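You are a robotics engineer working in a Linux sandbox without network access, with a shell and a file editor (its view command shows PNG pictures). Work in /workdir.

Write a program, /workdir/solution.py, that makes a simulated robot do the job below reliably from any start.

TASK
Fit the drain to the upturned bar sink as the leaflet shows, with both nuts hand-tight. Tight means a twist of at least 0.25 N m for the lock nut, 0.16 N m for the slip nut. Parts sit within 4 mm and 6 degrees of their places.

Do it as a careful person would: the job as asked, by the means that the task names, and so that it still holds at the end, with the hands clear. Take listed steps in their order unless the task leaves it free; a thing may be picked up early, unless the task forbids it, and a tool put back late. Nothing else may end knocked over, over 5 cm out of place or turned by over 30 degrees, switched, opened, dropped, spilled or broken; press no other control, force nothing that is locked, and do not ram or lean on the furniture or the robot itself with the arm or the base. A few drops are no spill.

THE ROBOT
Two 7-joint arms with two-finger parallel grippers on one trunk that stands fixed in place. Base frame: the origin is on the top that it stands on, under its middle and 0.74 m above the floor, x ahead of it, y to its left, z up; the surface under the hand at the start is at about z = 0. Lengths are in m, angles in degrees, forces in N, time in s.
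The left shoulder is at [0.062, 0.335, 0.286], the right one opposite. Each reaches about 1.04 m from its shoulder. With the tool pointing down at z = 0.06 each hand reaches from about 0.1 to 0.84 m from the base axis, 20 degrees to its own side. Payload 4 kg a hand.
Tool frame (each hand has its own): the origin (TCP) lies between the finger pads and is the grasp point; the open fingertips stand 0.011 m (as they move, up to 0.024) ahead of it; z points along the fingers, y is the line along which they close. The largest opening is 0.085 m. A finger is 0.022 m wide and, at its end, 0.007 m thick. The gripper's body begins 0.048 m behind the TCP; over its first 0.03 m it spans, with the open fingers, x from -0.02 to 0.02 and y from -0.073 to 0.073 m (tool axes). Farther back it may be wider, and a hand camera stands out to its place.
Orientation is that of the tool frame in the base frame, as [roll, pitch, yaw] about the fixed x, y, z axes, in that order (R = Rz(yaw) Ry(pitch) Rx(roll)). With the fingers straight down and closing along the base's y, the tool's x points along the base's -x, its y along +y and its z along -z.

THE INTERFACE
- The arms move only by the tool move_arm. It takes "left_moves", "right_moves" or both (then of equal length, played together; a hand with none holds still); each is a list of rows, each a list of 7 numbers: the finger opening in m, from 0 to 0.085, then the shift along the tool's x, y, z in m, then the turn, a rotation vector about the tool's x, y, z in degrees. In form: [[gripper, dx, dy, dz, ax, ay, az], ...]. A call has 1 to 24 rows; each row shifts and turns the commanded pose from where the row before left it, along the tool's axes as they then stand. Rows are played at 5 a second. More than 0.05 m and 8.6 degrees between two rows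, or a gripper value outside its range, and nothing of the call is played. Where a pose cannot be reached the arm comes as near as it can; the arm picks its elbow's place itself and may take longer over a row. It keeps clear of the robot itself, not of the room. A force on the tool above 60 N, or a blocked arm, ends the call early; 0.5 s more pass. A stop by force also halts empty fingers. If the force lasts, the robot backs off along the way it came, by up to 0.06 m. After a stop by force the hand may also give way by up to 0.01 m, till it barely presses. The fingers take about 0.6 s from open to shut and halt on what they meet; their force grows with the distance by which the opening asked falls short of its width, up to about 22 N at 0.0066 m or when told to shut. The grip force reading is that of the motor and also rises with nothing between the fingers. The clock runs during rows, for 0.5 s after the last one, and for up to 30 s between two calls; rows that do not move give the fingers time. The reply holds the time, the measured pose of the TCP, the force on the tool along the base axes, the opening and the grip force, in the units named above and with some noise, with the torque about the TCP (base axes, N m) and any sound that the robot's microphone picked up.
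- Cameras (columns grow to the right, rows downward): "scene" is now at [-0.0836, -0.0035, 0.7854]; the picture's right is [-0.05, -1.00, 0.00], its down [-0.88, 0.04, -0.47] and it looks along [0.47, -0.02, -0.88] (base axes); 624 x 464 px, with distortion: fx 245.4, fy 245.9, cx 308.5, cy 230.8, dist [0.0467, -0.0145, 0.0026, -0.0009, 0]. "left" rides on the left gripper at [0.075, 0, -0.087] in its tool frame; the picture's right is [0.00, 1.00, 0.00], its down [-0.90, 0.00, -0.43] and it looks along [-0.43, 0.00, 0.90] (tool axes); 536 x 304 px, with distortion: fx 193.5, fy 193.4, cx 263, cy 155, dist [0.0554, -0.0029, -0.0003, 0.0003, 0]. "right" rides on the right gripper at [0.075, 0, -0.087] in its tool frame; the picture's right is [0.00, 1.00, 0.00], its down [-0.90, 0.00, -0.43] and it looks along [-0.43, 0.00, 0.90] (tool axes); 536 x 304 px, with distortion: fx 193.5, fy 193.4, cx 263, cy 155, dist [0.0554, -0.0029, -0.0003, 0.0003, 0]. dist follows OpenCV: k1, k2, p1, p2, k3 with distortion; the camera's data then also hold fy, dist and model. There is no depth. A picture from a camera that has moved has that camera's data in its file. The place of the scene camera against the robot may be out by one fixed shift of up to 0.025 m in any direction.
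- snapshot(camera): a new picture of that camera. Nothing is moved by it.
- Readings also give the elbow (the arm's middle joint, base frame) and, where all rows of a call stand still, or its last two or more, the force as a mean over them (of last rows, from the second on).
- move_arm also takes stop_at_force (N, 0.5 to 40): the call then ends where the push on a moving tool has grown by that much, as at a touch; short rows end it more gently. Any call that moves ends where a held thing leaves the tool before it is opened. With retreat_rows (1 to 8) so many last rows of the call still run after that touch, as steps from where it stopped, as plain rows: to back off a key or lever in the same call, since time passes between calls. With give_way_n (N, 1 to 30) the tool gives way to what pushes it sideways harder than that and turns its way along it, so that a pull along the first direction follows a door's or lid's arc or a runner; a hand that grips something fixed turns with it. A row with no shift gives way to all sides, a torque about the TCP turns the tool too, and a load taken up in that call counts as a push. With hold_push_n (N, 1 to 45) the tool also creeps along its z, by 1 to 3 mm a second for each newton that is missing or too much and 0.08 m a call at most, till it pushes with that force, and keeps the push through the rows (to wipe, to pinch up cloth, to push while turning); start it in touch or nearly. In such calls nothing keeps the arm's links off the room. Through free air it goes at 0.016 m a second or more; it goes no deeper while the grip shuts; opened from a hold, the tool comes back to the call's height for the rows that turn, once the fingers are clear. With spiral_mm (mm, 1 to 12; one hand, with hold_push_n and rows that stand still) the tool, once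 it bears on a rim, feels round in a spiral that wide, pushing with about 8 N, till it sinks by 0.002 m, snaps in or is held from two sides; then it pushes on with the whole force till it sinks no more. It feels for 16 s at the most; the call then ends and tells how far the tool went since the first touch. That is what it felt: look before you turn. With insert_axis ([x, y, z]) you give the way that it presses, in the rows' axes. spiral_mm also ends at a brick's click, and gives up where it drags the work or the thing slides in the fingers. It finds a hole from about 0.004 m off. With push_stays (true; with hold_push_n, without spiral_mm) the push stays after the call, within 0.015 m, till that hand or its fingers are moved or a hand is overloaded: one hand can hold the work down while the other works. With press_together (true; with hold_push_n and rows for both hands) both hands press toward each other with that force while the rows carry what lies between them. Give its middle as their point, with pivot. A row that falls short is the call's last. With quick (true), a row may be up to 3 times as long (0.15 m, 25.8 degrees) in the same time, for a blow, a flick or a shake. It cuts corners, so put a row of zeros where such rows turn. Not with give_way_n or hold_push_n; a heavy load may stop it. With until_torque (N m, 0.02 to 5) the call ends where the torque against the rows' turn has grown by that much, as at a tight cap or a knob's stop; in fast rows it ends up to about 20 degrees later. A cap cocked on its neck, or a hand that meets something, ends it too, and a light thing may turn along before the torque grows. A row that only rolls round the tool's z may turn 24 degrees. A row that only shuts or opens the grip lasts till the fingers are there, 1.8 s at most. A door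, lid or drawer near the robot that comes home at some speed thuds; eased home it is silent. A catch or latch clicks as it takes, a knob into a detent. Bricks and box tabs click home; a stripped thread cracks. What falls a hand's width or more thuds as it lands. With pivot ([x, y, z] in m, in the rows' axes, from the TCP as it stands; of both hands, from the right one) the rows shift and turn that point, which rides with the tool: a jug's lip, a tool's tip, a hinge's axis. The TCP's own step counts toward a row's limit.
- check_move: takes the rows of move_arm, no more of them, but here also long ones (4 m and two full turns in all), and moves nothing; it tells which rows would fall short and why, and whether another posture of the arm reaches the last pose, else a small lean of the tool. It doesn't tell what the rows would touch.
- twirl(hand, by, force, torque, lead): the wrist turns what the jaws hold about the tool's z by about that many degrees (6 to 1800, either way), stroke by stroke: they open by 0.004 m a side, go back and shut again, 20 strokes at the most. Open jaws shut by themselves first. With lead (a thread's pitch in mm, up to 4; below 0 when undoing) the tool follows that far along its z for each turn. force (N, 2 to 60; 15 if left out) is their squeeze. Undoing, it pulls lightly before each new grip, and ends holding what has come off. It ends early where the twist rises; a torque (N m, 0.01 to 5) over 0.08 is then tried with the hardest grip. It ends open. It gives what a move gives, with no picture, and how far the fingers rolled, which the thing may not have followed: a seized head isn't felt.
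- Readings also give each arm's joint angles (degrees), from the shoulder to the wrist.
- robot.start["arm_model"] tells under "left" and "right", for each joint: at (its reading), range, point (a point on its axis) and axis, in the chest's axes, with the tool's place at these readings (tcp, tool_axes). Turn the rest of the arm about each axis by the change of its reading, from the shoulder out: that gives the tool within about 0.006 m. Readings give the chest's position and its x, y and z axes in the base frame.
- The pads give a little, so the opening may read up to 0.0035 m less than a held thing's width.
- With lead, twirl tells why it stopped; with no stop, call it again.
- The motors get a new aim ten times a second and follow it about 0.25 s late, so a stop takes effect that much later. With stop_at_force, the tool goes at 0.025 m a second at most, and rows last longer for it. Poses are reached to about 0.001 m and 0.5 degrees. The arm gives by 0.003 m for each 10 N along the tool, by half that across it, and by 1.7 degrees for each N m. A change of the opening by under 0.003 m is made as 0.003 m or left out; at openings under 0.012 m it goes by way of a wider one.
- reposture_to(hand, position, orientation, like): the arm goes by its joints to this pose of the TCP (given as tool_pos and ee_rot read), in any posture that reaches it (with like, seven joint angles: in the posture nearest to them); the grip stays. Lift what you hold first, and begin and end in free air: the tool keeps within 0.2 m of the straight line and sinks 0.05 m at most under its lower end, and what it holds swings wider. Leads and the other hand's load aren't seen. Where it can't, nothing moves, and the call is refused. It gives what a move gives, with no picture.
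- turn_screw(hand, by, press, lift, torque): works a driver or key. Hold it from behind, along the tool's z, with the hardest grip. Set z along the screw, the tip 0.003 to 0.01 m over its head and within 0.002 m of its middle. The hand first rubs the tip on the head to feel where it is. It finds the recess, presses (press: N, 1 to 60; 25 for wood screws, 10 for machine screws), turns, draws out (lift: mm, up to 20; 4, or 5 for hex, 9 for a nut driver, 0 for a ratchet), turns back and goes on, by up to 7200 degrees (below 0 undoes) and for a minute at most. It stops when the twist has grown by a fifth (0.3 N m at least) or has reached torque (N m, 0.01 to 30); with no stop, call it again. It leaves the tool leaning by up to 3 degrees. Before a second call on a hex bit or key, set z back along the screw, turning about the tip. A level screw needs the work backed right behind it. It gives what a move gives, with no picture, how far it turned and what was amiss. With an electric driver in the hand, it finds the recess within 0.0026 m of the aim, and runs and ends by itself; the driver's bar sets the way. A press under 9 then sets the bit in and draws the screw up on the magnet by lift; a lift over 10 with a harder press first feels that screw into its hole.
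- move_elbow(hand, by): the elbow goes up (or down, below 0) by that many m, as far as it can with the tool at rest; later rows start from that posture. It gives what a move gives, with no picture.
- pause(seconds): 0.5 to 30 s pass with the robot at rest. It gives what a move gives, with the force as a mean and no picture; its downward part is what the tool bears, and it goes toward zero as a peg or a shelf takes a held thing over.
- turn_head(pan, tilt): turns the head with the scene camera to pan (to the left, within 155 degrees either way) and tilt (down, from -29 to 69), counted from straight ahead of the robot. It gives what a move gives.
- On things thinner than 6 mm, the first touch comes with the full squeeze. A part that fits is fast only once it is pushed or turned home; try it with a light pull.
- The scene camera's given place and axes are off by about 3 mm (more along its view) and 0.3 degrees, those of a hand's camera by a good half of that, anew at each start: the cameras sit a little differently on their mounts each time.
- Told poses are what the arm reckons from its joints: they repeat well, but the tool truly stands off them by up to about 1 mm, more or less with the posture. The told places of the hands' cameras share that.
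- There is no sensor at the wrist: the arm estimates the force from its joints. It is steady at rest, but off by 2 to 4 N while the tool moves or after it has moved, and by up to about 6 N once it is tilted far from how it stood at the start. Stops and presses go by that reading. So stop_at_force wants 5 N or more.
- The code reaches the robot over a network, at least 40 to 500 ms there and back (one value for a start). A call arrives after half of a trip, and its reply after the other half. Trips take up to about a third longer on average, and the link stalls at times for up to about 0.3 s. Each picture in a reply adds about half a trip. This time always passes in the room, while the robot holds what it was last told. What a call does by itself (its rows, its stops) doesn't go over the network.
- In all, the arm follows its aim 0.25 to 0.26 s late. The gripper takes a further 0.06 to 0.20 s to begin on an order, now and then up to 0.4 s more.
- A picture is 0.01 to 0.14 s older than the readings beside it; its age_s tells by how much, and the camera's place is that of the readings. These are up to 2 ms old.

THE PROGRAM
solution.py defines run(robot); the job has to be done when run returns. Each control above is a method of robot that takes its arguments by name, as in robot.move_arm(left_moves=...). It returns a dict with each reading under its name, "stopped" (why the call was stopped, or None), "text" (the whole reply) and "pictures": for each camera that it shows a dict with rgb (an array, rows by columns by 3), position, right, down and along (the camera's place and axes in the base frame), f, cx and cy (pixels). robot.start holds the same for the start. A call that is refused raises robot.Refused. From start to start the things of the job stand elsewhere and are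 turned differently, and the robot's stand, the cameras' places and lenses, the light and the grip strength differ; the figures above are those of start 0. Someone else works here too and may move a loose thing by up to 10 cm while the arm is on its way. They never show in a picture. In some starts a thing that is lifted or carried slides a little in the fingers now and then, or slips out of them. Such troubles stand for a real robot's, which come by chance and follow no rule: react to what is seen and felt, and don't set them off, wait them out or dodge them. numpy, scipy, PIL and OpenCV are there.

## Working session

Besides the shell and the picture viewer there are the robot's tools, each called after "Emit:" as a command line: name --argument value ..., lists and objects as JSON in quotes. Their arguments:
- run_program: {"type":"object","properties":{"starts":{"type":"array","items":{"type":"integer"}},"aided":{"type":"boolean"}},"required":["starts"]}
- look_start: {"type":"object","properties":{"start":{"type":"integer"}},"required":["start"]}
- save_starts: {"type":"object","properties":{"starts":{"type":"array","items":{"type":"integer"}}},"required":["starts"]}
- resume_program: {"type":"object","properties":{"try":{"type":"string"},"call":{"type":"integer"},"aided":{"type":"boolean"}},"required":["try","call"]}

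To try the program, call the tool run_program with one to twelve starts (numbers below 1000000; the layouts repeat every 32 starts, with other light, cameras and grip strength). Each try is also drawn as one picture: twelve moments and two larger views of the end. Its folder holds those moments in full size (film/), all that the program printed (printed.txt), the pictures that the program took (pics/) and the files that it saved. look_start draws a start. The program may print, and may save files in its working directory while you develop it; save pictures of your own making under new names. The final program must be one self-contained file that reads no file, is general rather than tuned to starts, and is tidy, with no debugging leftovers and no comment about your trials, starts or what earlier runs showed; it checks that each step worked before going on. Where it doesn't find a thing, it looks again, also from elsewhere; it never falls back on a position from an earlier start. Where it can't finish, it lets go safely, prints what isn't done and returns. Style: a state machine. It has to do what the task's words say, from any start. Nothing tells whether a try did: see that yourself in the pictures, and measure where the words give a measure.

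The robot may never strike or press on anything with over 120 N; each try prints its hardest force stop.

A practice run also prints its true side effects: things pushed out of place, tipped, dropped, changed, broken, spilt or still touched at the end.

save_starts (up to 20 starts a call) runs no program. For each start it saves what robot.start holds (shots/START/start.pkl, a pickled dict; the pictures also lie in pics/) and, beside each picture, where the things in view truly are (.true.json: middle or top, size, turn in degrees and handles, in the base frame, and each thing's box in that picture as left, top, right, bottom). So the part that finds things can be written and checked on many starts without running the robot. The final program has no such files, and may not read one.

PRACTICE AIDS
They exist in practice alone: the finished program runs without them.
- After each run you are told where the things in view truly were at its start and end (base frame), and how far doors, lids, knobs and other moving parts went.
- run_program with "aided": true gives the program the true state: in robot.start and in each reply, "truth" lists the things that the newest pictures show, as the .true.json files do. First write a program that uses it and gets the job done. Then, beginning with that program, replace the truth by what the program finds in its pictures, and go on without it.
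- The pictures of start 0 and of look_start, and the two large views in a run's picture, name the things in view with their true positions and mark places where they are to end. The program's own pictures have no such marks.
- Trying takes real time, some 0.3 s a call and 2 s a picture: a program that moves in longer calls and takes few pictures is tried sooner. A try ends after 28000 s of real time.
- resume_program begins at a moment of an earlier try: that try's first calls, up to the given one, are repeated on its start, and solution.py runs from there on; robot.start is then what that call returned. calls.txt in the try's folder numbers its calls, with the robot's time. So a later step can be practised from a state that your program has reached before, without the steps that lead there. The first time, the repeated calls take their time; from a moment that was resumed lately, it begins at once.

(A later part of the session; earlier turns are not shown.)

```bash
cd /workdir; cat src/g_job.py
```

```text
# ---------------------------------------------------------------------------- the job

YAWS = range(0, 360, 15)
LEANS = range(-48, 49, 8)
MOST_SLANT = 36             # of the hand to a part that it puts on; else it takes it anew
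MOST_STEPS = 60             # states entered for one part before the job is given up
LOCK_TORQUE, SLIP_TORQUE = 0.38, 0.45
STROKE, STROKE_LEAN, STROKE_OPENING = 90, 45, 0.072


def jaw_pose(base, yaw, lean, width, grip, rise=0.0022):
    """The tool pose that closes on the axis of base with the fingertips grip above it.

    Leaning fingertips cross the axis no more than rise above their low corner."""
    R, side, slope = attitude(yaw, lean), (1 if lean >= 0 else -1), np.radians(abs(lean))
    inset = min(PAD_WIDTH / 2 * np.cos(slope), rise / max(np.tan(slope), 1e-6))
    corner = grip * UP - side * inset * heading(yaw)
    return base.carrying(Pose(corner - R @ [-side * PAD_WIDTH / 2, 0, fingertip(width)], R))


def views(target, distance, leans, yaws=YAWS):
    """Tool poses whose camera looks at the target from that distance."""
    attitudes = [attitude(yaw, lean) for lean in leans for yaw in yaws]
    return [Pose(target - R @ (CAMERA + distance * CAMERA_VIEW), R) for R in attitudes]


def upright(pose):
    return pose.axis[2] > 0.7


def differ(pose, other, shift, tilt):
    return length(pose.p - other.p) > shift or angle_between(pose.axis, other.axis) > tilt


def span(part, pose):
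    """What the jaws close on when they take a part as it lies."""
    return part.width if upright(pose) or part is not WASHER else 2 * part.radius


def ring_grasps(part, pose, ribs):
    """Pinches of a ring's wall; on the rest they lie between the ribs."""
    on_rest = abs(pose.p[2] - REST_TOP) < 0.006
    spokes = [ribs + a + b for a in (0, 180) for b in (0, -8, 8)] if on_rest else YAWS
    frame = Pose(pose.p, tipped_to(pose.axis))
    return [jaw_pose(Pose(frame.outward(WALL * heading(spoke)), frame.R), spoke + side, lean,
                     part.width, -0.006 if on_rest else 0.0)
            for spoke in spokes for side in (-90, 90) for lean in (LEANS if on_rest else (0, 4, -4))]


def round_grasps(part, pose):
    """Grasps across a part that stands, stands on its head or lies on its side."""
    yaws, leans, grip = YAWS, LEANS, part.grip
    if upright(pose):
        base = Pose(pose.p, tipped_to(pose.axis))
    elif pose.axis[2] < -0.7:
        base = Pose(pose.outward(part.height * UP), tipped_to(-pose.axis))
        leans, grip = (60, 50, 30, 0), 0.03 if part is TAILPIECE else 0.002
    else:
        middle = pose.outward(part.height / 2 * UP)
        base = Pose(middle, np.eye(3))
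        yaws, leans, grip = bearing(pose.axis) + np.array([0, 180]), range(-50, 61, 10), -0.012
    rise = 0.0008 if part is WASHER else 0.0022       # its spigot is short
    return [jaw_pose(base, yaw, lean, span(part, pose), grip, rise) for yaw in yaws for lean in leans]


class Job:
    """The state machine. Each state is a method that gives the next state."""

    def __init__(self, robot):
        self.link = Link(robot)
        self.arms = [Arm(self.link, name) for name in HANDS]
        self.room = Room([arm.shoulder for arm in self.arms], robot.start["head pan, tilt"][0])
        for arm, other in zip(self.arms, self.arms[::-1]):
            arm.room, arm.other = self.room, other
        self.arm = self.arms[0]     # the arm at work
        self.tight = set()
        self.ribs = 0.0
        self.mishaps = []           # part and tool pose of each grasp that came to nothing
        self.ghosts = []            # part and place of each sighting that a closer look belied

    @property
    def undone(self):
        return [part for part in PARTS
                if part not in (self.tight if part in TIGHT_SEAT else self.room.fitted)]

    @property
    def part(self):
        return self.undone[0]

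    def run(self):
        state, steps = self.survey, Counter()
        while self.undone and state != self.finish and steps[self.part] < MOST_STEPS:
            steps[self.part] += 1
            try:
                state = state()
            except Setback as setback:
                print(f"Setback: {setback}.")
                state = self.recover
        self.finish()

    # ---- choosing an arm and a pose

    def choose(self, poses, extra=lambda arm: 0.0, arms=None, margin=ROOMY, **context):
        """Take the arm that suits one of these poses best. Gives its best poses in order."""
        options = []
        for arm in arms or self.arms:
            cost = (arm.burden(poses, margin, alone=True, **context) + extra(arm)
                    + np.array([arm.aim.apart(pose)[1] for pose in poses]) / 300)
            order = [k for k in np.argsort(cost)[:8] if np.isfinite(cost[k])]
            if order:
                options.append((cost[order[0]] + 0.5 * (arm is not self.arm), arm, order))
        if not options:
            raise Setback("neither hand can get to where it is needed")
        _, self.arm, order = min(options, key=rating)
        self.park(self.arm.other, [poses[order[0]].p, poses[order[0]].outward(-WRIST * UP)])
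        return [poses[k] for k in order]

    def park(self, arm, places=()):
        """Take an arm out of the way of the sink, and of the other arm's work at these places."""
        places = np.array([self.room.sink.p, *places])
        busy = np.vstack([np.linspace(arm.other.shoulder, place, 6) for place in places])[:, :2]

        def crowding(pose):
            wrist = pose.outward(-WRIST * UP)
            taken = np.vstack([np.linspace(arm.elbows(wrist), wrist, 4), pose.p])[:, :2]
            return excess(0.42 - length(taken[:, None] - busy).min(axis=1), 0.08).sum()

        poses = [arm.from_polar(around, out, 0.38, 0, 0)
                 for around in range(-135, 136, 15) for out in (0.17, 0.25, 0.33, 0.41)]
        cost = arm.burden(poses, ROOMY, alone=True) + [
            crowding(pose) + length(pose.p - arm.shoulder) + length(pose.p - arm.aim.p) for pose in poses]
        if arm.aim.p[2] < 0.35 or crowding(arm.aim) > cost.min() + 0.3:
            arm.travel([poses[k] for k in np.argsort(cost)[:5]])

    def look(self, target, distance, leans=(25, 10, 0), arms=None, yaws=YAWS):
        """A picture of the target from a hand's camera."""
        goals = self.choose(views(target, distance, leans, yaws), arms=arms, opening=WIDEST)
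        if not self.arm.calibrated:
            self.calibrate()
        self.arm.travel(goals, opening=WIDEST)
        picture = self.arm.picture()
        self.room.note(picture)
        return picture

    def calibrate(self):
        """Look at the sink's pads from three sides, to learn how the hand's camera sits."""
        arm, room, seen = self.arm, self.room, []
        outward = bearing(room.sink.p - arm.shoulder)
        for side in (-80, 0, 80):
            poses = views(room.sink.p, max(0.24, room.stack_top() + 0.03), (25, 12, 0),
                          outward + side + np.array([0, -20, 20]))
            cost = arm.burden(poses, ROOMY, WIDEST)
            if np.isfinite(cost.min()):
                arm.travel([poses[k] for k in np.argsort(cost)[:3]], opening=WIDEST)
                picture = arm.picture()
                room.note(picture)
                if locate_sink(room, picture):
                    outline = pad_outline(room.sink, picture.camera.p, room.stack(), 0.002)
                    seen.append((picture, picture.edges(outline, room.sink, "dark", 1.5)))
        if seen:
            arm.mount = calibrate(room, seen)
        arm.calibrated = True

    def find_sink(self, picture, held=()):
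        if not locate_sink(self.room, picture, held):
            raise Setback("the sink does not show under the hand")

    def scene_picture(self, pan=None):
        if pan is not None:
            self.link.call("turn_head", pan=float(np.clip(pan, -100, 100)), tilt=60.0)
            self.room.pan = self.link.readings["head pan, tilt"][0]
        return Picture(self.link.call("snapshot", camera="scene")["pictures"]["scene"], np.zeros(6))

    def note_waiting(self, picture):
        """Update where the later parts are, as far as a hand's picture shows them."""
        room = self.room
        for part in self.undone[1:]:
            if part in room.fitted:
                continue
            known = room.loose.get(part)
            pose = known and sight(room, picture, part, known.p, 0.04)
            pose = pose or sight(room, picture, part, picture.camera.p, 0.45)
            if pose:
                room.loose[part], room.last_seen[part] = pose, pose.p
            elif known and picture.shows_table(known.outward(part.cloud)):
                del room.loose[part]
        room.note(picture)

    # ---- the states

    def survey(self):
        """Find the sink and the parts, with the arms out of the way."""
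        pictures = itertools.chain((self.scene_picture(pan) for pan in (None, 0, -35, 35)),
                                   (arm.picture() for arm in self.arms))
        picture = next((p for p in pictures if locate_sink(self.room, p)), None)
        if picture is None:
            print("The sink is nowhere to be seen.")
            return self.finish
        self.room.note(picture)
        for arm in sorted(self.arms, key=lambda arm: length(arm.aim.p - arm.shoulder)):
            self.park(arm)
        pictures = (picture, self.scene_picture())
        self.room.note(pictures[1])
        for part in PARTS:
            match, pose = max((best_match(self.room, picture, part) for picture in pictures),
                              key=rating)
            if match > FAR_MATCH:
                self.room.loose[part], self.room.last_seen[part] = pose, pose.p
        return self.find

    def leads(self, part):
        """Places at which to look for a part, the likely ones first."""
        room, shun = self.room, []
        near = room.last_seen.get(part, room.sink.p)
        if part in room.last_seen:
            yield near
            shun.append(near)
        for pan in (None, bearing(near), bearing(near) - 45, bearing(near) + 45):
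            for arm in self.arms:
                self.park(arm, [near])
            pose = sight(room, self.scene_picture(pan), part, effort=1 if pan is None else 2, shun=shun)
            if pose:
                yield pose.p
                shun.append(pose.p)
        places = room.cells[6::14, 6::14].reshape(-1, 3)
        places = places[(room.inside(places) > 0.03) & (room.beside_sink(places) > 0)]
        yield from [room.sink.p, *places[np.argsort(length(places - near))]]

    def search(self, picture, near, reach):
        """Search a hand's picture thoroughly for the present part. Gives match and pose."""
        ghosts = [place for part, place in self.ghosts if part is self.part]
        shun = [place for place in ghosts if sum(length(np.array(ghosts) - place) < 0.02) > 1]
        return best_match(self.room, picture, self.part, near, reach, 3, shun)

    def find(self):
        """Get a close look at the next part."""
        part, room = self.part, self.room
        room.loose.pop(part, None)
        for lead in self.leads(part):
            over_sink = room.beside_sink(lead * [1, 1, 0]) < 0
            target = np.array([*lead[:2], min(lead[2], room.stack_top()) if over_sink else 0.0])
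            try:
                picture = self.look(target, 0.29)
            except Setback:
                continue
            if over_sink:
                locate_sink(room, picture)
            self.note_waiting(picture)
            match, pose = self.search(picture, target, 0.22)
            if match > CLOSE_MATCH:
                self.note_found(picture, pose)
                return self.fetch
        print(f"The {part.name} is nowhere to be seen.")
        if any(ghost is part for ghost, _ in self.ghosts):
            self.ghosts.clear()
            return self.find
        return self.finish

    def note_found(self, picture, pose):
        self.room.loose[self.part], self.room.last_seen[self.part] = pose, pose.p
        if self.part in RINGS and picture.opening > 0.06:
            self.ribs = rib_bearing(picture, pose)

    def look_again(self, picture, sure, enough):
        """The present part's pose from closer by, or None. A match under sure starts a search."""
        part, before = self.part, self.room.loose[self.part]
        match, pose = fit_resting(self.room, picture, part, before)
        if match < sure:
            better, other = self.search(picture, before.p, 0.15)
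            if better > max(match + 0.05, CLOSE_MATCH):
                match, pose = better, other
        if match < enough:
            self.ghosts.append((part, before.p))
            return None
        self.note_found(picture, pose)
        return pose

    def grasps(self, opening):
        """Choose an arm for the present part. Gives grasps after which it reaches the outlet."""
        part, pose = self.part, self.room.loose[self.part]
        poses = ring_grasps(part, pose, self.ribs) if part in RINGS else round_grasps(part, pose)
        held = np.array([pose.axis @ grasp.R for grasp in poses])
        slants = np.round(np.degrees(np.arctan2(held[:, 0], -held[:, 2])))
        above = self.room.on_outlet(self.room.stack_top() + 0.03)
        tried = [sum(6 * np.all(np.less(grasp.apart(failed), (0.03, 25)))
                     for thing, failed in self.mishaps if thing is part) for grasp in poses]

        def extra(arm):
            def burden(poses):
                return arm.burden(poses, SNUG, opening, part, alone=True)

            cost = burden([backed(grasp, STANDOFF) for grasp in poses]) / 3 + tried
            if not upright(pose):
                return cost + excess(np.abs(slants) - 45, 15)
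            onward = {slant: burden([jaw_pose(above, yaw, slant, part.width, part.grip)
                                     for yaw in YAWS]).min() for slant in set(slants)}
            return cost + excess(np.abs(slants), 11 if part in RINGS + (WASHER,) else 18) + [min(onward[slant], 30) + 8 * (abs(slant) > MOST_SLANT)
                                                        for slant in slants]

        return self.choose(poses, extra, margin=SNUG, opening=opening, without=part)

    def pick(self):
        """Take the present part, with one look from just behind the grasp and one from there."""
        part, room = self.part, self.room
        pose = room.loose[part]
        opening = 0.032 if part in RINGS else min(span(part, pose) + 0.022, WIDEST)
        goals = [backed(grasp, STANDOFF) for grasp in self.grasps(opening)]
        arm = self.arm
        if not arm.calibrated:
            self.calibrate()
        self.mishaps.append((part, backed(goals[0], -STANDOFF)))
        goal = arm.travel(goals, lambda goal: [backed(goal, -STANDOFF)], opening=WIDEST)
        self.mishaps[-1] = (part, backed(goal, -STANDOFF))
        picture = arm.picture()
        self.note_waiting(picture)
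        seen = self.look_again(picture, 0.78, CLOSE_MATCH)
        if seen is None:
            return self.find
        if differ(seen, pose, 0.006, 8):
            self.mishaps.pop()
            return self.pick
        self.reach_round(seen, backed(goal, -STANDOFF).moved(seen.p - pose.p), opening)
        there = self.look_again(arm.picture(), 0.55, 0.4)
        if there is None or differ(there, seen, 0.005, 12):
            arm.go([goal], step=0.015)
            return self.pick if there else self.find
        arm.grasp(part, seen, span(part, seen))
        self.mishaps.pop()
        del room.loose[part]
        on_drain = room.on_drain(part, seen)
        if not on_drain:
            arm.withdraw()
        elif arm.feel_toward(arm.aim.moved(max(room.stack_top() + 0.015 - seen.p[2], 0.01) * UP), 12):
            arm.release(opening)
            raise Setback(f"the {part.name} does not come off the drain")
        awkward = abs(arm.slant) > MOST_SLANT or (on_drain and part in PERCHED)
        return self.set_aside if awkward else self.place

    def reach_round(self, pose, grasp, opening):
        """Feel the way to a grasp; a ring that lies flat is taken with the fingertips on the top."""
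        arm, part = self.arm, self.part
        arm.jaws = opening
        arm.settle(backed(grasp, STANDOFF - 0.02))
        flat = part in RINGS and abs(pose.p[2] - REST_TOP) > 0.006
        if arm.feel_toward(backed(grasp, -0.003 * flat), force=7 if flat else 10):
            if length(arm.pose.p - grasp.p) > 0.005:
                arm.go([backed(grasp, STANDOFF)], step=0.015)
                raise Setback(f"the fingers met something on the way to the {part.name}")
            arm.rise(0.002)
        elif not flat:
            arm.settle(grasp)

    def set_aside(self):
        """Put the part down to take it anew; see meanwhile to what it was to rest on."""
        self.put_down()
        return self.check if self.part in PERCHED else self.find

    def put_down(self):
        """Put the held part on a clear spot of the table, as nearly upright as the hand can."""
        arm, part, poses, costs = self.arm, self.arm.load, [], []
        leans = {np.clip(arm.slant, -most, most) for most in (75, 65, 57, 50, 40, 20)}
        for spot, lean, yaw, gap in itertools.product(
                self.room.clearings(arm.aim.p)[:24:3], leans, range(0, 360, 30), (0.002, 0.012)):
            R = attitude(yaw, lean)
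            poses.append(Pose(lying(part, spot, R @ arm.held.axis).p + gap * UP - R @ arm.held.p, R))
            costs.append(abs(arm.slant - lean) / 2 + 100 * gap + 3 * length(spot - arm.aim.p))
        goals = self.choose(poses, lambda arm: np.array(costs), [arm], SNUG)
        above = arm.travel([goal.moved(0.04 * UP) for goal in goals], lambda goal: [goal.moved(-0.04 * UP)])
        arm.feel_toward(above.moved(-0.041 * UP), force=6)
        self.room.loose[part] = arm.pose.carrying(arm.held)
        self.room.last_seen[part] = self.room.loose[part].p
        arm.release(arm.opening + 0.024)
        arm.go([backed(arm.aim, 0.04).moved(0.06 * UP)], step=0.015)

    def over_outlet(self, yaw, z):
        """The tool pose that holds the part upright on the outlet's axis, its foot at z."""
        R = attitude(yaw, self.arm.slant)
        return Pose(self.room.on_outlet(z).p - R @ self.arm.held.p, R)

    def release_height(self, yaw):
        """How far down the held part can be taken before the hand would meet the drain."""
        part, level = self.part, self.over_outlet(yaw, 0.0)
        if part in RINGS:
            return 0.160 - level.outward([0, 0, fingertip(0.011)])[2]
        palm = level.outward([[-0.02, 0, PALM], [0.02, 0, PALM]])[:, 2].min()
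        return max(part.seat, self.room.stack_top() + 0.005 - palm)

    def line_up(self, yaw, z):
        """Bring the held part over the outlet, as the hand's camera shows them both."""
        arm = self.arm
        for _ in range(4):
            picture = arm.picture()
            arm.held = fit_held(picture, self.part, arm.held)
            self.find_sink(picture, [(self.part, arm.pose.carrying(arm.held))])
            goal = self.over_outlet(yaw, z)
            if length((goal.p - arm.pose.p)[:2]) < 0.008 and arm.pose.apart(goal)[1] < 3:
                return
            arm.settle(goal)

    def place(self):
        """Lower the held part onto the outlet and let it go."""
        arm, part = self.arm, self.part
        hover = self.room.stack_top() + 0.025
        goals = self.choose([self.over_outlet(yaw, hover) for yaw in YAWS], arms=[arm], margin=SNUG)
        yaw = arm.travel(goals, lambda goal: [self.over_outlet(goal.yaw, self.release_height(goal.yaw))]).yaw
        for shift in [np.zeros(3), *circle(0.0012, 0, 4), *circle(0.0022, 0, 6)]:
            self.line_up(yaw, hover)
            lowest = self.release_height(yaw)
            arm.settle(self.over_outlet(yaw, hover - 0.016).moved(shift))
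            press = 0.004 * (lowest == part.seat)
            arm.feel_toward(self.over_outlet(yaw, lowest - press).moved(shift), force=7, step=0.003)
            if arm.pose.outward(arm.held.p)[2] < lowest + 0.004:
                self.room.last_seen[part] = self.room.on_outlet(part.seat).p
                arm.release(0.017 if part in RINGS else arm.opening + 0.014)
                self.lift_clear(part.seat + part.height)
                return self.check
            arm.go([self.over_outlet(yaw, hover - 0.01)], step=0.01)
        print(f"The {part.name} does not go on as it is held.")
        return self.set_aside

    def lift_clear(self, top=0.0):
        tips = self.arm.aim.outward(np.vstack(gripper_blocks(self.arm.jaws)[:2]))[:, 2].min()
        self.arm.rise(max(self.room.stack_top(), top) + 0.025 - tips)

    def check(self):
        """See whether the present part sits in its place, and whether the one before still does."""
        part, room = self.part, self.room
        room.loose.pop(part, None)
        room.fitted[part] = part.seat       # so that the hand keeps clear of it
        try:
            picture = self.look(room.on_outlet(part.seat).p, 0.22, (-22, -12))
        finally:
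            del room.fitted[part]
        self.find_sink(picture)
        pose = fit_seated(room, picture, part)
        if pose is None:
            match, pose = self.search(picture, room.sink.p, 0.15)
            pose = pose if match > CLOSE_MATCH else None
        if pose and seated(room, part, pose):
            room.fitted[part] = part.seat
            return self.next_step()
        print(f"The {part.name} is not in its place.")
        if pose:
            self.note_found(picture, pose)
        if part in PERCHED and not (pose and room.on_drain(part, pose)):
            below = PARTS[PARTS.index(part) - 1]
            there = fit_seated(room, picture, below)
            if there is None or not seated(room, below, there):
                del room.fitted[below]
                room.last_seen[below] = room.on_outlet(below.seat).p
                return self.check
        return self.fetch if pose else self.find

    def next_step(self):
        if self.part not in self.room.fitted:
            return self.find
        return self.tighten_lock_nut if self.part is LOCK_NUT else self.tighten_slip_nut

    def fetch(self):
        """Choose how to deal with the present part where it was found."""
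        part, pose = self.part, self.room.loose[self.part]
        round_outlet = length((pose.p - self.room.sink.p)[:2]) < 0.021 and pose.p[2] < OUTLET_TOP
        return self.press_ring if part in RINGS and round_outlet else self.pick

    def press_ring(self):
        """Press the high side of a cocked ring down the outlet's cone, with the fingers shut."""
        part, room = self.part, self.room
        ring = room.loose.pop(part)
        spoke = bearing(-ring.axis)
        high = ring.p + tipped_to(ring.axis) @ ((WALL + 0.007) * heading(spoke))
        low = room.on_outlet(part.seat - 0.002).p + (WALL + 0.007) * heading(spoke)

        def path(yaw):
            return [Pose(point + fingertip(0) * UP, attitude(yaw))
                    for point in (np.array([*high[:2], OUTLET_TOP + 0.02]), high + 0.012 * UP, low)]

        goals = self.choose([path(spoke + side)[0] for side in (0, 180)], margin=SNUG, opening=0.002)
        yaw = self.arm.travel(goals, lambda goal: path(goal.yaw), opening=0.002).yaw
        for pose in path(yaw)[1:]:
            if self.arm.feel_toward(pose, force=12):
                break
        self.lift_clear()
        return self.check

    def run_down(self, rolled):
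        """Note that the present nut was turned. Tells whether it may be right down by now."""
        nut, fitted = self.part, self.room.fitted
        fitted[nut] = max(fitted[nut] - PITCH * rolled / 360, TIGHT_SEAT[nut])
        return fitted[nut] < TIGHT_SEAT[nut] + 0.003

    def tighten_lock_nut(self):
        """Run the lock nut down from above, a turn at a time, till it is tight."""
        room, tight = self.room, TIGHT_SEAT[LOCK_NUT]

        def grip_at(yaw, lift=0.0):
            z = max(room.fitted[LOCK_NUT] + 0.0028, tight + 0.0042)
            return jaw_pose(room.on_outlet(z + lift), yaw, 0, LOCK_NUT.width, 0)

        goals = self.choose([grip_at(yaw, 0.04) for yaw in YAWS], margin=SNUG, opening=0.075,
                            extra=lambda arm: [abs(wrap(yaw - bearing(room.sink.p - arm.shoulder))) / 40
                                               for yaw in YAWS])
        arm = self.arm
        yaw = arm.travel(goals, lambda goal: [grip_at(goal.yaw)], opening=0.075).yaw
        for _ in range(8):
            self.find_sink(arm.picture())
            arm.settle(grip_at(yaw, min(max(arm.pose.p[2] - grip_at(yaw).p[2], 0), 0.02)))
            if arm.feel_toward(grip_at(yaw), force=10):
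                raise Setback("the fingers met something on the way to the lock nut")
            rolled, stopped = arm.twirl(360, LOCK_TORQUE)
            if self.run_down(rolled) and stopped:
                self.lift_clear()
                self.tight.add(LOCK_NUT)
                return self.find
        del room.fitted[LOCK_NUT]
        raise Setback("the lock nut does not come tight")

    def stroke_arc(self, first, lean):
        base = self.room.on_outlet(max(self.room.fitted[SLIP_NUT] - 0.002, TIGHT_SEAT[SLIP_NUT]))
        return [jaw_pose(base, yaw, lean, SLIP_NUT.width, 0.0025)
                for yaw in np.linspace(first, first - STROKE, 13)]

    def tighten_slip_nut(self):
        """Turn the slip nut by strokes from the side, as the tailpiece stands in the way above."""
        arcs = [self.stroke_arc(yaw, lean) for yaw in YAWS for lean in (STROKE_LEAN, -STROKE_LEAN)]

        def ways_in(arms=None):
            return self.choose([backed(arc[0], 0.06) for arc in arcs], arms=arms, margin=SNUG,
                               opening=STROKE_OPENING, extra=lambda arm: [
                                   arm.burden(arc, 0.0, STROKE_OPENING, SLIP_NUT, True).max()
                                   for arc in arcs])

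        ways_in()
        arm = self.arm
        self.find_sink(self.look(self.room.sink.p, 0.32, (0, -12, -22), [arm]))
        start = arm.travel(ways_in([arm]), lambda goal: self.stroke_arc(goal.yaw, goal.lean),
                           opening=STROKE_OPENING)
        arm.settle(backed(self.stroke_arc(start.yaw, start.lean)[0], 0.05))
        if arm.feel_toward(self.stroke_arc(start.yaw, start.lean)[0], force=10):
            raise Setback("the fingers met something on the way to the slip nut")
        stops = 0
        for _ in range(26):
            arc = self.stroke_arc(start.yaw, start.lean)
            arm.settle(arc[0])
            rolled, stopped = arm.stroke(arc, SLIP_NUT.width, SLIP_TORQUE)
            arm.set_jaws(STROKE_OPENING)
            # The torque reading drifts over a long swing, so only a prompt stop counts.
            stops = stops + 1 if self.run_down(rolled) and stopped and rolled < 40 else 0
            if stops == 2:
                arm.go([backed(arm.aim, 0.06)], step=0.015)
                self.tight.add(SLIP_NUT)
                return self.finish
            arm.go([pose for pose in arc[::-1] if wrap(pose.yaw - arm.aim.yaw) > -1] or arc[:1])
        del room.fitted[SLIP_NUT]
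        raise Setback("the slip nut does not come tight")

    def free_hand(self):
        """Open the hand a little if it carries nothing, and draw it back from the work."""
        arm = self.arm
        arm.aim = arm.pose
        if not arm.load:
            arm.set_jaws(max(arm.opening + 0.008, arm.jaws))
        if self.at_drain():
            self.lift_clear()
        elif arm.aim.p[2] < 0.1:
            arm.withdraw()

    def at_drain(self):
        return length((self.arm.aim.p - self.room.sink.p)[:2]) < 0.1

    def recover(self):
        """Free the hand after a setback, and go on from how things stand."""
        part, room = self.part, self.room
        if not room.last_seen:
            return self.survey
        with suppress(Setback):
            self.free_hand()
        if self.arm.load:
            return self.set_aside
        if part in room.fitted and room.fitted[part] < part.seat - 0.001:       # on its thread
            return self.next_step()
        return self.check if self.at_drain() or part in room.fitted else self.find

    def let_go(self):
        """Put down what the hand holds: on a clear spot, or else straight below."""
        arm = self.arm
        with suppress(Setback):
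            if arm.load:
                self.put_down()
        if arm.load:
            with suppress(Setback):
                arm.feel_toward(arm.aim.moved(-arm.pose.outward(arm.held.p)[2] * UP), force=6)
            arm.release(arm.opening + 0.014)
        self.free_hand()

    def finish(self):
        """Take the hands away and say how things stand."""
        if self.room.sink:
            with suppress(Setback):
                self.let_go()
            for arm in self.arms:
                with suppress(Setback):
                    self.park(arm)
        for part in self.undone:
            print(f"Not done: the {part.name} is not {'tight' if part in self.room.fitted else 'fitted'}.")
        if not self.undone:
            print("The drain is fitted and both nuts are tight.")


def run(robot):
    Job(robot).run()
```

```bash
cd /workdir; cat src/a_geom.py src/b_things.py src/c_vision.py
```

```text
"""Fit the strainer drain to the upturned bar sink, in the leaflet's order.

Every part of the drain is a turned shape, so it is found by matching the outline of its
profile to the pictures. The sink is found by the two dark pads beside its outlet.
Lengths are in m and angles in degrees, in the base frame unless stated otherwise.
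"""
import itertools
from collections import Counter
from contextlib import suppress
from dataclasses import dataclass

import cv2
import numpy as np
from scipy import ndimage
from scipy.spatial import ConvexHull
from scipy.spatial.transform import Rotation

UP = np.array([0.0, 0.0, 1.0])
HANDS = ("left", "right")


# ---------------------------------------------------------------------------- geometry

def rating(pair):
    """Pairs of a rating and a thing are compared by this."""
    return pair[0]


def length(v):
    return np.linalg.norm(v, axis=-1)


def unit(v):
    return v / (length(v)[..., None] + 1e-12)


def heading(angle):
    return np.array([np.cos(np.radians(angle)), np.sin(np.radians(angle)), 0.0])


def bearing(v):
    return np.degrees(np.arctan2(v[1], v[0]))


def wrap(angle):
    return (angle + 180) % 360 - 180


def angle_between(a, b):
    return np.degrees(np.arccos(np.clip(unit(a) @ unit(b), -1, 1)))


def turn(vector):
    """The rotation matrix of a rotation vector in degrees."""
    return cv2.Rodrigues(np.radians(np.asarray(vector, float)))[0]


def frame_along(axis):
    """Axes whose z is the given direction."""
    side = unit(np.cross(axis, [0.0, 1.0, 0.0] if abs(axis[1]) < 0.9 else [1.0, 0.0, 0.0]))
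    return np.column_stack([side, np.cross(axis, side), axis])


def tipped_to(axis):
    """The least rotation that takes the vertical to this direction."""
    return turn(unit(np.cross(UP, axis)) * angle_between(UP, axis))


def grid(reach, step, axes):
    """Shifts along two axes, within reach."""
    steps = np.arange(-round(reach / step), round(reach / step) + 1) * step
    return np.array(list(itertools.product(steps, steps))) @ np.asarray(axes, float)


def attitude(yaw, lean=0.0):
    """Tool axes: fingers down, camera toward yaw, then leaned about the closing line.

    A positive lean swings the fingers toward yaw and so raises the camera."""
    ahead = heading(yaw)
    return np.column_stack([ahead, np.cross(-UP, ahead), -UP]) @ turn([0, lean, 0])


def circle(radius, z, count=8):
    return np.array([radius * heading(a) + z * UP for a in np.arange(count) * 360 / count])


@dataclass
class Pose:
    p: np.ndarray
    R: np.ndarray

    def outward(self, points):
        """From this pose's axes to those that it is given in."""
        return np.asarray(points) @ self.R.T + self.p

    def inward(self, points):
        return (np.asarray(points) - self.p) @ self.R

    def moved(self, shift):
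        return Pose(self.p + shift, self.R)

    def carrying(self, other):
        return Pose(self.outward(other.p), self.R @ other.R)

    def seen_from(self, other):
        return Pose(other.inward(self.p), other.R.T @ self.R)

    def toward(self, other, share):
        swing = Rotation.from_matrix(self.R.T @ other.R).as_rotvec(degrees=True)
        return Pose(self.p + share * (other.p - self.p), self.R @ turn(share * swing))

    def apart(self, other):
        """Distance and angle to another pose."""
        cosine = (np.trace(self.R.T @ other.R) - 1) / 2
        return length(other.p - self.p), np.degrees(np.arccos(np.clip(cosine, -1, 1)))

    @property
    def axis(self):
        return self.R[:, 2]

    @property
    def yaw(self):
        return bearing(self.R[:, 1]) + 90

    @property
    def lean(self):
        return np.degrees(np.arctan2(self.axis @ heading(self.yaw), -self.axis[2]))


# ---------------------------------------------------------------------------- the things

SINK_TOP = 0.127
SINK_HALF = (0.132, 0.114)                  # half width of the bowl at the table and on top
PAD_SPAN, PAD_HALF = (0.0647, 0.0985), 0.0596  # a pad's distances from the outlet; half length
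REST_TOP = 0.018
OUTLET_TOP = 0.193
PITCH = 0.0022

# Weights of red, green and blue that make a material stand out, and the level it passes.
TINTS = {"black": ((-0.33, -0.33, -0.33), -0.75), "dark": ((-0.33, -0.33, -0.33), -9.0),
         "red": ((1.0, -1.5, 0.0), 0.05), "brass": ((0.0, 1.0, -1.45), 0.02),
         "blue": ((-1.2, 0.0, 1.0), 0.05), "bright": ((0.0, 0.0, 1.0), 0.0),
         "light": ((0.25, 0.4, 0.35), 0.0)}


@dataclass(eq=False)
class Part:
    """A turned part. Its origin is the middle of its foot, the right way up."""
    name: str
    tint: str
    profile: tuple      # corners (radius, height, tone of the face to the next corner)
    seat: float         # height of its foot where it is put on
    width: float = 0.0  # what the jaws close on
    grip: float = 0.0   # height of the fingertips over its foot

    def __post_init__(self):
        self.profile = np.array(self.profile, float)
        corners = self.profile[:, :2]
        self.radius, self.height = corners.max(axis=0)
        self.cloud = np.vstack([circle(r, z, 12)       # points all over its surface
                                for a, b in zip(corners, np.roll(corners, -1, axis=0))
                                for r, z in np.linspace(a, b, int(length(b - a) / 0.012) + 2)[1:]])

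    def radius_at(self, z):
        """The outer radius at these heights; zero above and below the part."""
        outside = self.profile[1:self.profile[:, 1].argmax() + 1]
        return np.interp(z, outside[:, 1], outside[:, 0], left=0, right=0)


def band(inner, outer, height, wall=1.0):
    return (inner, 0, 1), (outer, 0, wall), (outer, height, 1), (inner, height, wall)


OUTLET = Part("outlet", "bright", ((0, 0, 1), (0.0425, 0, 1), (0.0425, 0.010, 1),
                                   (0.023, 0.037, 1), (0.023, 0.066, 1), (0, 0.066, 1)), SINK_TOP)
GASKET = Part("rubber gasket", "black", band(0.043, 0.0538, 0.003), 0.127, 0.011)
RING = Part("friction ring", "red", band(0.043, 0.054, 0.002), 0.130, 0.011)
SHELL = Part("lock shell", "bright",
             ((0.049, 0, 1), (0.053, 0, 1), (0.053, 0.004, 1), (0.0287, 0.0335, 0.6),
              (0.0287, 0.042, 1), (0.024, 0.042, 0), (0.024, 0.0335, 0)), 0.132, 0.057, 0.033)
LOCK_NUT = Part("lock nut", "brass", band(0.0242, 0.027, 0.009, 0.5), 0.183, 0.057, 0.0015)
WASHER = Part("tailpiece washer", "blue",
              ((0.0152, 0, 1), (0.0166, 0, 0.8), (0.0166, 0.002, 1), (0.0222, 0.002, 0.8),
               (0.0222, 0.0035, 1), (0.0166, 0.0035, 0.8), (0.0166, 0.0115, 1),
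               (0.0152, 0.0115, 0.8)), 0.191, 0.034, 0.0053)
TAILPIECE = Part("tailpiece", "bright",
                 ((0.0164, 0, 1), (0.022, 0, 0.6), (0.022, 0.002, 0.6), (0.0185, 0.002, 0.6),
                  (0.0185, 0.076, 1), (0.0164, 0.076, 0.2)), 0.195, 0.037, 0.045)
SLIP_NUT = Part("slip nut", "bright",
                ((0.0232, 0, 1), (0.0263, 0, 0), (0.0263, 0.015, 1), (0.02, 0.015, 0),
                 (0.02, 0.012, 0.5), (0.0232, 0.012, 0)), 0.192, 0.057, 0.003)
PARTS = (GASKET, RING, SHELL, LOCK_NUT, WASHER, TAILPIECE, SLIP_NUT)
RINGS = (GASKET, RING)
PERCHED = (TAILPIECE, SLIP_NUT)     # these go onto a part that only lies loose in its place
WALL = 0.0485       # from the middle of a ring to the middle of its wall
NUTS = (LOCK_NUT, SLIP_NUT)
TIGHT_SEAT = {LOCK_NUT: 0.174, SLIP_NUT: 0.185}


def cast(part, origin, rays):
    """How far along each ray the part is met (in its own frame), and that face's tone."""
    r0, z0, tone = part.profile.T[:, :, None]
    r1, z1, _ = np.roll(part.profile, -1, axis=0).T[:, :, None]
    flat = z0 == z1
    with np.errstate(all="ignore"):
        t = (z0 - origin[2]) / rays[:, 2]
        r = np.hypot(origin[0] + t * rays[:, 0], origin[1] + t * rays[:, 1])
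        depth = np.where(flat & ((r - r0) * (r - r1) <= 0) & (t > 0), t, np.inf)
        slope = (r1 - r0) / (z1 - z0)
        level = r0 + slope * (origin[2] - z0)
        a = rays[:, 0] ** 2 + rays[:, 1] ** 2 - (slope * rays[:, 2]) ** 2
        b = rays[:, :2] @ origin[:2] - slope * rays[:, 2] * level
        root = np.sqrt(b * b - a * (origin[:2] @ origin[:2] - level ** 2))
        for t in ((-b - root) / a, (-b + root) / a):
            z = origin[2] + t * rays[:, 2]
            met = ~flat & ((z - z0) * (z - z1) <= 0) & (t > 0) & (t < depth)
            depth = np.where(met, t, depth)
    nearest = depth.min(axis=0)
    return nearest, np.where(np.isfinite(nearest), tone[depth.argmin(axis=0), 0], 0.0)


@dataclass
class Outline:
    """Points on visible edges, in the thing's own frame."""
    points: np.ndarray
    tangents: np.ndarray
    falls: np.ndarray   # the way across the edge in which the tint gets weaker
    free: np.ndarray    # true where the edge borders on whatever lies behind the thing

    def only(self, keep):
        return Outline(self.points[keep], self.tangents[keep], self.falls[keep], self.free[keep])


def part_outline(part, pose, eye, others=(), spacing=0.003):
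    """The edges of a part that show from eye; others are (part, pose) that may hide it."""
    origin = pose.inward(eye)
    points, tangents = [], []
    for (r0, z0, _), (r1, z1, _) in zip(part.profile, np.roll(part.profile, -1, axis=0)):
        angles = np.arange(0, 2 * np.pi, spacing / r0)
        spokes = np.column_stack([np.cos(angles), np.sin(angles), 0 * angles])
        points.append(r0 * spokes + z0 * UP)
        tangents.append(np.cross(UP, spokes))
        if abs(z1 - z0) < spacing:
            continue
        cosine = (r0 + (r1 - r0) / (z1 - z0) * (origin[2] - z0)) / (length(origin[:2]) + 1e-9)
        for side in (-1, 1) if abs(cosine) < 1 else ():
            spoke = heading(bearing(origin) + side * np.degrees(np.arccos(cosine)))
            start, run = r0 * spoke + z0 * UP, (r1 - r0) * spoke + (z1 - z0) * UP
            shares = np.arange(spacing / 2, length(run), spacing)[:, None] / length(run)
            points.append(start + shares * run)
            tangents.append(np.tile(unit(run), (len(shares), 1)))
    points, tangents = np.vstack(points), np.vstack(tangents)
    rays = points - origin
    across = unit(np.cross(rays, tangents))
    sides = np.vstack([rays - 1e-4 * across, rays + 1e-4 * across])
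    depth, tone = cast(part, origin, sides)
    for other, at in others:
        hidden = cast(other, at.inward(eye), sides @ pose.R.T @ at.R)[0] < 0.995 * depth
        depth[hidden], tone[hidden] = np.inf, 0.0
    (depth_a, depth_b), (tone_a, tone_b) = depth.reshape(2, -1), tone.reshape(2, -1)
    keep = np.abs(np.minimum(depth_a, depth_b) - 1) * length(rays) < 0.004
    keep &= np.abs(tone_a - tone_b) > 0.3
    falls = across * np.sign(tone_a - tone_b)[:, None]
    return Outline(points, tangents, falls, np.isinf(np.maximum(depth_a, depth_b))).only(keep)


def pad_outline(sink, eye, others=(), spacing=0.004):
    """The edges of the sink's two pads; the sink's x runs from the outlet to a pad."""
    rows = []
    for side in (-1, 1):
        for x, fall in zip(PAD_SPAN, (-1, 1)):
            rows += [(side * x, y, 0.0008, 0, 1, 0, side * fall, 0, 0)
                     for y in np.arange(0.004 - PAD_HALF, PAD_HALF - 0.003, 1.5 * spacing)]
        for end in (-1, 1):
            rows += [(side * x, end * PAD_HALF, 0.0008, 1, 0, 0, 0, end, 0)
                     for x in np.arange(PAD_SPAN[0] + 0.003, PAD_SPAN[1] - 0.002, spacing / 2)]
    points, tangents, falls = np.hsplit(np.array(rows, float), 3)
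    keep = np.ones(len(points), bool)
    for other, at in others:
        keep &= cast(other, at.inward(eye), (sink.outward(points) - eye) @ at.R)[0] > 1
    return Outline(points, tangents, falls, np.ones(len(points), bool)).only(keep)


# ---------------------------------------------------------------------------- the gripper

WIDEST = 0.085
PAD_WIDTH = 0.022
PALM = -0.048
CAMERA = np.array([0.075, 0.0, -0.087])
CAMERA_VIEW = unit(np.array([-0.43, 0.0, 0.90]))


def fingertip(opening):
    """How far the fingertips stand ahead of the TCP."""
    return np.interp(opening, [0, 0.02, 0.034, 0.044, 0.058, 0.07, 0.085],
                     [0.024, 0.0243, 0.0232, 0.0222, 0.0195, 0.0165, 0.011])


def gripper_blocks(opening):
    """Corners of the convex blocks of the fingers, knuckles and palm, in the tool frame."""
    tip, inner = fingertip(opening), opening / 2
    knuckle = 0.056 + 0.2 * opening
    slices = (((0.011, inner, inner + 0.007, tip), (0.012, inner, inner + 0.015, tip - 0.02),
               (0.013, inner, inner + 0.018, tip - 0.04)),
              ((0.02, inner, inner + 0.024, tip - 0.04), (0.02, 0.01, knuckle, tip - 0.066),
               (0.02, 0.01, knuckle, -0.078)),
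              ((0.02, 0, 0.04, PALM), (0.036, 0, 0.04, -0.08)))
    return [np.array([(sx * x, side * y, z) for x, y0, y1, z in block
                      for sx in (-1, 1) for y in (y0, y1)])
            for block in slices for side in (-1, 1)]


# ---------------------------------------------------------------------------- pictures

TABLE_COLOUR = np.array([1.25, 1.0, 0.74], np.float32)     # where grey has equal channels


class Picture:
    """A colour-balanced picture and its camera. mount corrects the camera's told place."""

    def __init__(self, data, mount, hand=None, opening=None):
        self.told = Pose(np.array(data["position"], float),
                         np.column_stack([data[k] for k in ("right", "down", "along")]))
        self.focal = np.array([data["f"], data.get("fy", data["f"])])
        self.middle = np.array([data["cx"], data["cy"]])
        self.lens = np.array(data.get("dist", np.zeros(5)), float)
        self.hand, self.opening = hand, opening
        self.remount(mount)
        self.size = np.array(data["rgb"].shape[1::-1])
        self.cover = np.zeros(data["rgb"].shape[:2], np.uint8)      # 1 gripper, 2 border
        if hand is not None:
            for block in gripper_blocks(opening):
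                corners = self.pixels(hand.outward(block), clip=False).round().astype(np.int32)
                cv2.fillConvexPoly(self.cover, cv2.convexHull(corners), 1)
            self.cover = cv2.dilate(self.cover, np.ones((5, 5), np.uint8))
        self.cover = np.pad(self.cover[3:-3, 3:-3], 3, constant_values=2)
        self.balance(data["rgb"].astype(np.float32) + 1)
        self.slopes = {}

    def remount(self, mount):
        self.camera = self.told.carrying(Pose(mount[:3], turn(mount[3:])))

    def balance(self, rgb):
        """Scale the colours by the table's, and note where the bare table shows."""
        soft = cv2.blur(rgb, (3, 3))
        red, blue = np.log(soft[..., 0] / soft[..., 1]), np.log(soft[..., 2] / soft[..., 1])
        brown = (red > 0.1) & (red < 0.45) & (blue < -0.15) & (blue > -0.55) & (soft[..., 1] > 45)
        table = np.median(soft[brown], axis=0) if brown.mean() > 0.02 else 115 * TABLE_COLOUR
        self.colour = rgb * (TABLE_COLOUR / table)
        self.table = ((np.abs(red - np.log(table[0] / table[1])) < 0.075)
                      & (np.abs(blue - np.log(table[2] / table[1])) < 0.12)
                      & (np.abs(np.log(soft[..., 1] / table[1])) < 0.45))

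    def pixels(self, points, clip=True):
        local = self.camera.inward(points)
        depth = np.maximum(local[..., 2], 1e-3)
        x, y = local[..., 0] / depth, local[..., 1] / depth
        r2 = np.minimum(x * x + y * y, 3.0)
        k1, k2, p1, p2, k3 = self.lens
        scale = 1 + r2 * (k1 + r2 * (k2 + r2 * k3)) + 2 * (p1 * y + p2 * x) * (r2 < 3)
        uv = np.stack([x * scale + p2 * r2, y * scale + p1 * r2], -1) * self.focal + self.middle
        return np.clip(uv, 0, self.size - 1) if clip else uv

    def at(self, image, uv):
        index = (uv + 0.5).astype(np.intp)
        return image[index[..., 1], index[..., 0]]

    def sees(self, points, uv=None):
        """Which points are in the picture and not behind the gripper."""
        cover = self.at(self.cover, self.pixels(points) if uv is None else uv)
        if self.hand is None:
            return cover == 0
        between_jaws = np.abs((points - self.hand.p) @ self.hand.R[:, 1]) < self.opening / 2
        return cover <= between_jaws

    def shows_table(self, points):
        """Whether bare table shows where these points would be."""
        return np.mean(self.sees(points) & self.at(self.table, self.pixels(points))) > 0.8

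    def ground(self, z, step):
        """Points on the level z, one for each step x step pixels."""
        uv = np.mgrid[2:self.size[0] - 2:step, 2:self.size[1] - 2:step].reshape(2, -1).T
        uv = uv[self.at(self.cover, uv) == 0]
        matrix = np.array([[self.focal[0], 0, self.middle[0]], [0, self.focal[1], self.middle[1]],
                           [0, 0, 1]])
        flat = cv2.undistortPoints(uv[:, None].astype(float), matrix, self.lens)[:, 0]
        rays = np.column_stack([flat, np.ones(len(flat))]) @ self.camera.R.T
        rays = rays[unit(rays)[:, 2] < -0.3]
        return self.camera.p + rays * ((z - self.camera.p[2]) / rays[:, 2:])

    def tinted(self, tint):
        return self.colour @ np.array(TINTS[tint][0], np.float32)

    def slope(self, tint):
        """Per pixel, the way in which the tint falls off: a vector of length 0 to 1."""
        if tint not in self.slopes:
            field = cv2.GaussianBlur(np.maximum(self.tinted(tint), TINTS[tint][1]), (0, 0), 0.8)
            fall = -np.dstack(np.gradient(field)[::-1])
            weak = 0.05 if tint in ("bright", "dark", "light") else 0.02
            self.slopes[tint] = fall / np.hypot(length(fall), weak)[..., None]
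        return self.slopes[tint]

    def trace(self, outline, pose):
        """An outline's pixels, and its normals toward the weaker tint."""
        uv, along, across = (self.pixels(pose.outward(outline.points + 1e-4 * step), clip=False)
                             for step in (0, outline.tangents, outline.falls))
        normals = unit(along - uv) @ np.array([[0.0, 1.0], [-1.0, 0.0]])
        return uv, normals * np.sign(np.sum(normals * (across - uv), axis=1))[:, None]

    def match(self, outline, pose, tint, shifts=np.zeros((1, 3)), either=False):
        """How well the outline lies on edges, from 0 to 1, for each shift of the pose.

        With either, a border against the background may be darker or brighter."""
        if len(outline.points) < 8:
            return np.zeros(len(shifts))
        points = pose.outward(outline.points) + shifts[:, None]
        uv, normals = self.pixels(points), self.trace(outline, pose)[1]
        agree = np.zeros(uv.shape[:2])
        for name, own in ((tint, outline.free), ("light", ~outline.free)):
            agree[:, own] = np.sum(self.at(self.slope(name), uv[:, own]) * normals[own], axis=-1)
        agree = np.where(outline.free & either, np.abs(agree), agree)
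        seen = self.sees(points, uv)
        return np.sum(agree * seen, axis=1) / np.maximum(seen.sum(axis=1), 0.5 * len(normals))

    def edges(self, outline, pose, tint, reach, either=False):
        """The edges within reach pixels of an outline: model points, pixels and normals."""
        outline = outline.only(self.sees(pose.outward(outline.points)))
        uv, normals = self.trace(outline, pose)
        steps = np.arange(-reach - 1, reach + 1.1, 0.5)
        line = uv[:, None] + steps[:, None] * normals[:, None]
        values = np.where(outline.free[:, None], *(
            ndimage.map_coordinates(cv2.GaussianBlur(self.tinted(name), (0, 0), 0.6),
                                    [line[..., 1], line[..., 0]], order=1)
            for name in (tint, "light")))
        fall, steps = values[:, :-2] - values[:, 2:], steps[1:-1]
        fall = np.where((outline.free & either)[:, None], np.abs(fall), fall)
        peaks = (fall[:, 1:-1] >= fall[:, :-2]) & (fall[:, 1:-1] > fall[:, 2:]) & (fall[:, 1:-1] > 0.025)
        merit = peaks * np.sqrt(np.abs(fall[:, 1:-1])) / (1 + (steps[1:-1] / reach) ** 2)
        best, found = merit.argmax(axis=1) + 1, peaks.any(axis=1)
        before, top, after = (fall[np.arange(len(uv)), best + k] for k in (-1, 0, 1))
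        offset = steps[best] + 0.25 * (before - after) / np.minimum(before - 2 * top + after, -1e-9)
        return outline.points[found], (uv + offset[:, None] * normals)[found], normals[found]


def solve(misses, x, spread):
    """Robust least squares on misses in pixels, with a prior of that spread about zero."""
    for _ in range(4):
        miss = misses(x)
        slopes = np.column_stack([(misses(x + step) - miss) * 100 for step in np.diag(spread / 100)])
        weighted = slopes.T / (1 + (miss / 0.6) ** 2)
        x = x - spread * np.linalg.solve(weighted @ slopes + 2 * np.eye(len(x)),
                                         weighted @ miss + 2 * x / spread)
    return x


def edge_misses(picture, pose, edges):
    points, uv, normals = edges
    return np.sum((picture.pixels(pose.outward(points), clip=False) - uv) * normals, axis=1)


def nudged(pose, x, axes=np.eye(3), pivot=np.zeros(3)):
    """The pose shifted by x[:3] and turned by x[3:] along axes, about a point of its own."""
    R = turn(axes @ x[3:]) @ pose.R
    return Pose(pose.outward(pivot) + axes @ x[:3] - R @ pivot, R)


def fit(picture, outline_at, tint, guess, spread, axes=np.eye(3), pivot=np.zeros(3), either=False):
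    """Draw a pose onto the edges in a picture. Gives its match and the pose."""
    x, spread, pose = np.zeros(6), np.maximum(spread, 1e-6), guess
    for reach in (3, 2, 1.5):
        edges = picture.edges(outline_at(pose), pose, tint, reach, either)
        x = solve(lambda x: edge_misses(picture, nudged(guess, x, axes, pivot), edges), x, spread)
        pose = nudged(guess, x, axes, pivot)
    return picture.match(outline_at(pose), pose, tint, either=either)[0], pose


def fit_part(picture, part, guess, spread, others=(), axes=np.eye(3), either=False):
    return fit(picture, lambda pose: part_outline(part, pose, picture.camera.p, others, 0.002),
               part.tint, guess, spread, axes, part.height / 2 * UP, either)


def fit_sink(picture, guess, others=()):
    return fit(picture, lambda pose: pad_outline(pose, picture.camera.p, others), "dark", guess,
               (0.03, 0.03, 0, 0, 0, 10))


def search_sink(picture):
    """Where in a picture the sink's top is most likely to be."""
    cell, half = 0.004, 28
    x, y = np.mgrid[-0.2:1.0:cell, -0.8:0.8:cell]
    level = np.dstack([x, y, np.full_like(x, SINK_TOP)])
    uv = picture.pixels(level).astype(np.float32)
    flat = cv2.remap(np.minimum(picture.tinted("bright"), 1.6), uv[..., 0], uv[..., 1],
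                     cv2.INTER_LINEAR)
    flat[~picture.sees(level)] = 1.0
    offsets = np.dstack(np.mgrid[-half:half + 1, -half:half + 1]) * cell
    best = (-np.inf, None)
    for yaw in range(0, 180, 5):
        out, along = np.abs(offsets @ heading(yaw)[:2]), np.abs(offsets @ heading(yaw + 90)[:2])
        pads = (out > PAD_SPAN[0]) & (out < PAD_SPAN[1]) & (along < PAD_HALF)
        steel = ~pads & (np.maximum(out, along) < 0.108) & (length(offsets) > 0.06)
        dark, bright, square = (cv2.filter2D(image, -1, (mask / mask.sum()).astype(np.float32))
                                for image, mask in ((flat, pads), (flat, steel), (flat ** 2, steel)))
        merit = bright - dark - np.sqrt(np.maximum(square - bright ** 2, 0))
        peak = np.unravel_index(merit.argmax(), merit.shape)
        if merit[peak] > best[0]:
            best = (merit[peak], Pose(level[peak], turn(yaw * UP)))
    return best[1]


def lying(part, middle, axis):
    """The pose of a part with this axis that rests on the level of middle, below that point."""
    R = frame_along(axis)
    rise = np.max(-(part.profile[:, 1] - part.height / 2) * axis[2]
                  + part.profile[:, 0] * length(axis[:2]))
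    return Pose(middle + rise * UP - part.height / 2 * axis, R)


def search_part(picture, part, axis, spots):
    """The best few of the spots for a part that rests there with this axis: match and pose."""
    if not len(spots):
        return []
    either = spots[0, 2] >= SINK_TOP - 0.001
    tiles = (picture.pixels(spots) // 64) @ [1, 100]
    merit = np.zeros(len(spots))
    for tile in np.unique(tiles):
        here = np.flatnonzero(tiles == tile)
        middle = spots[here].mean(axis=0)
        pose = lying(part, middle, axis)
        outline = part_outline(part, pose, picture.camera.p, (), part.radius / 4.5)
        merit[here] = picture.match(outline, pose, part.tint, spots[here] - middle, either)
    poses = []
    while len(poses) < 6 and merit.max() > 0.28:
        best = spots[merit.argmax()]
        poses.append((merit.max(), lying(part, best, axis)))
        merit[length(spots - best) < 0.015] = 0
    return poses
```

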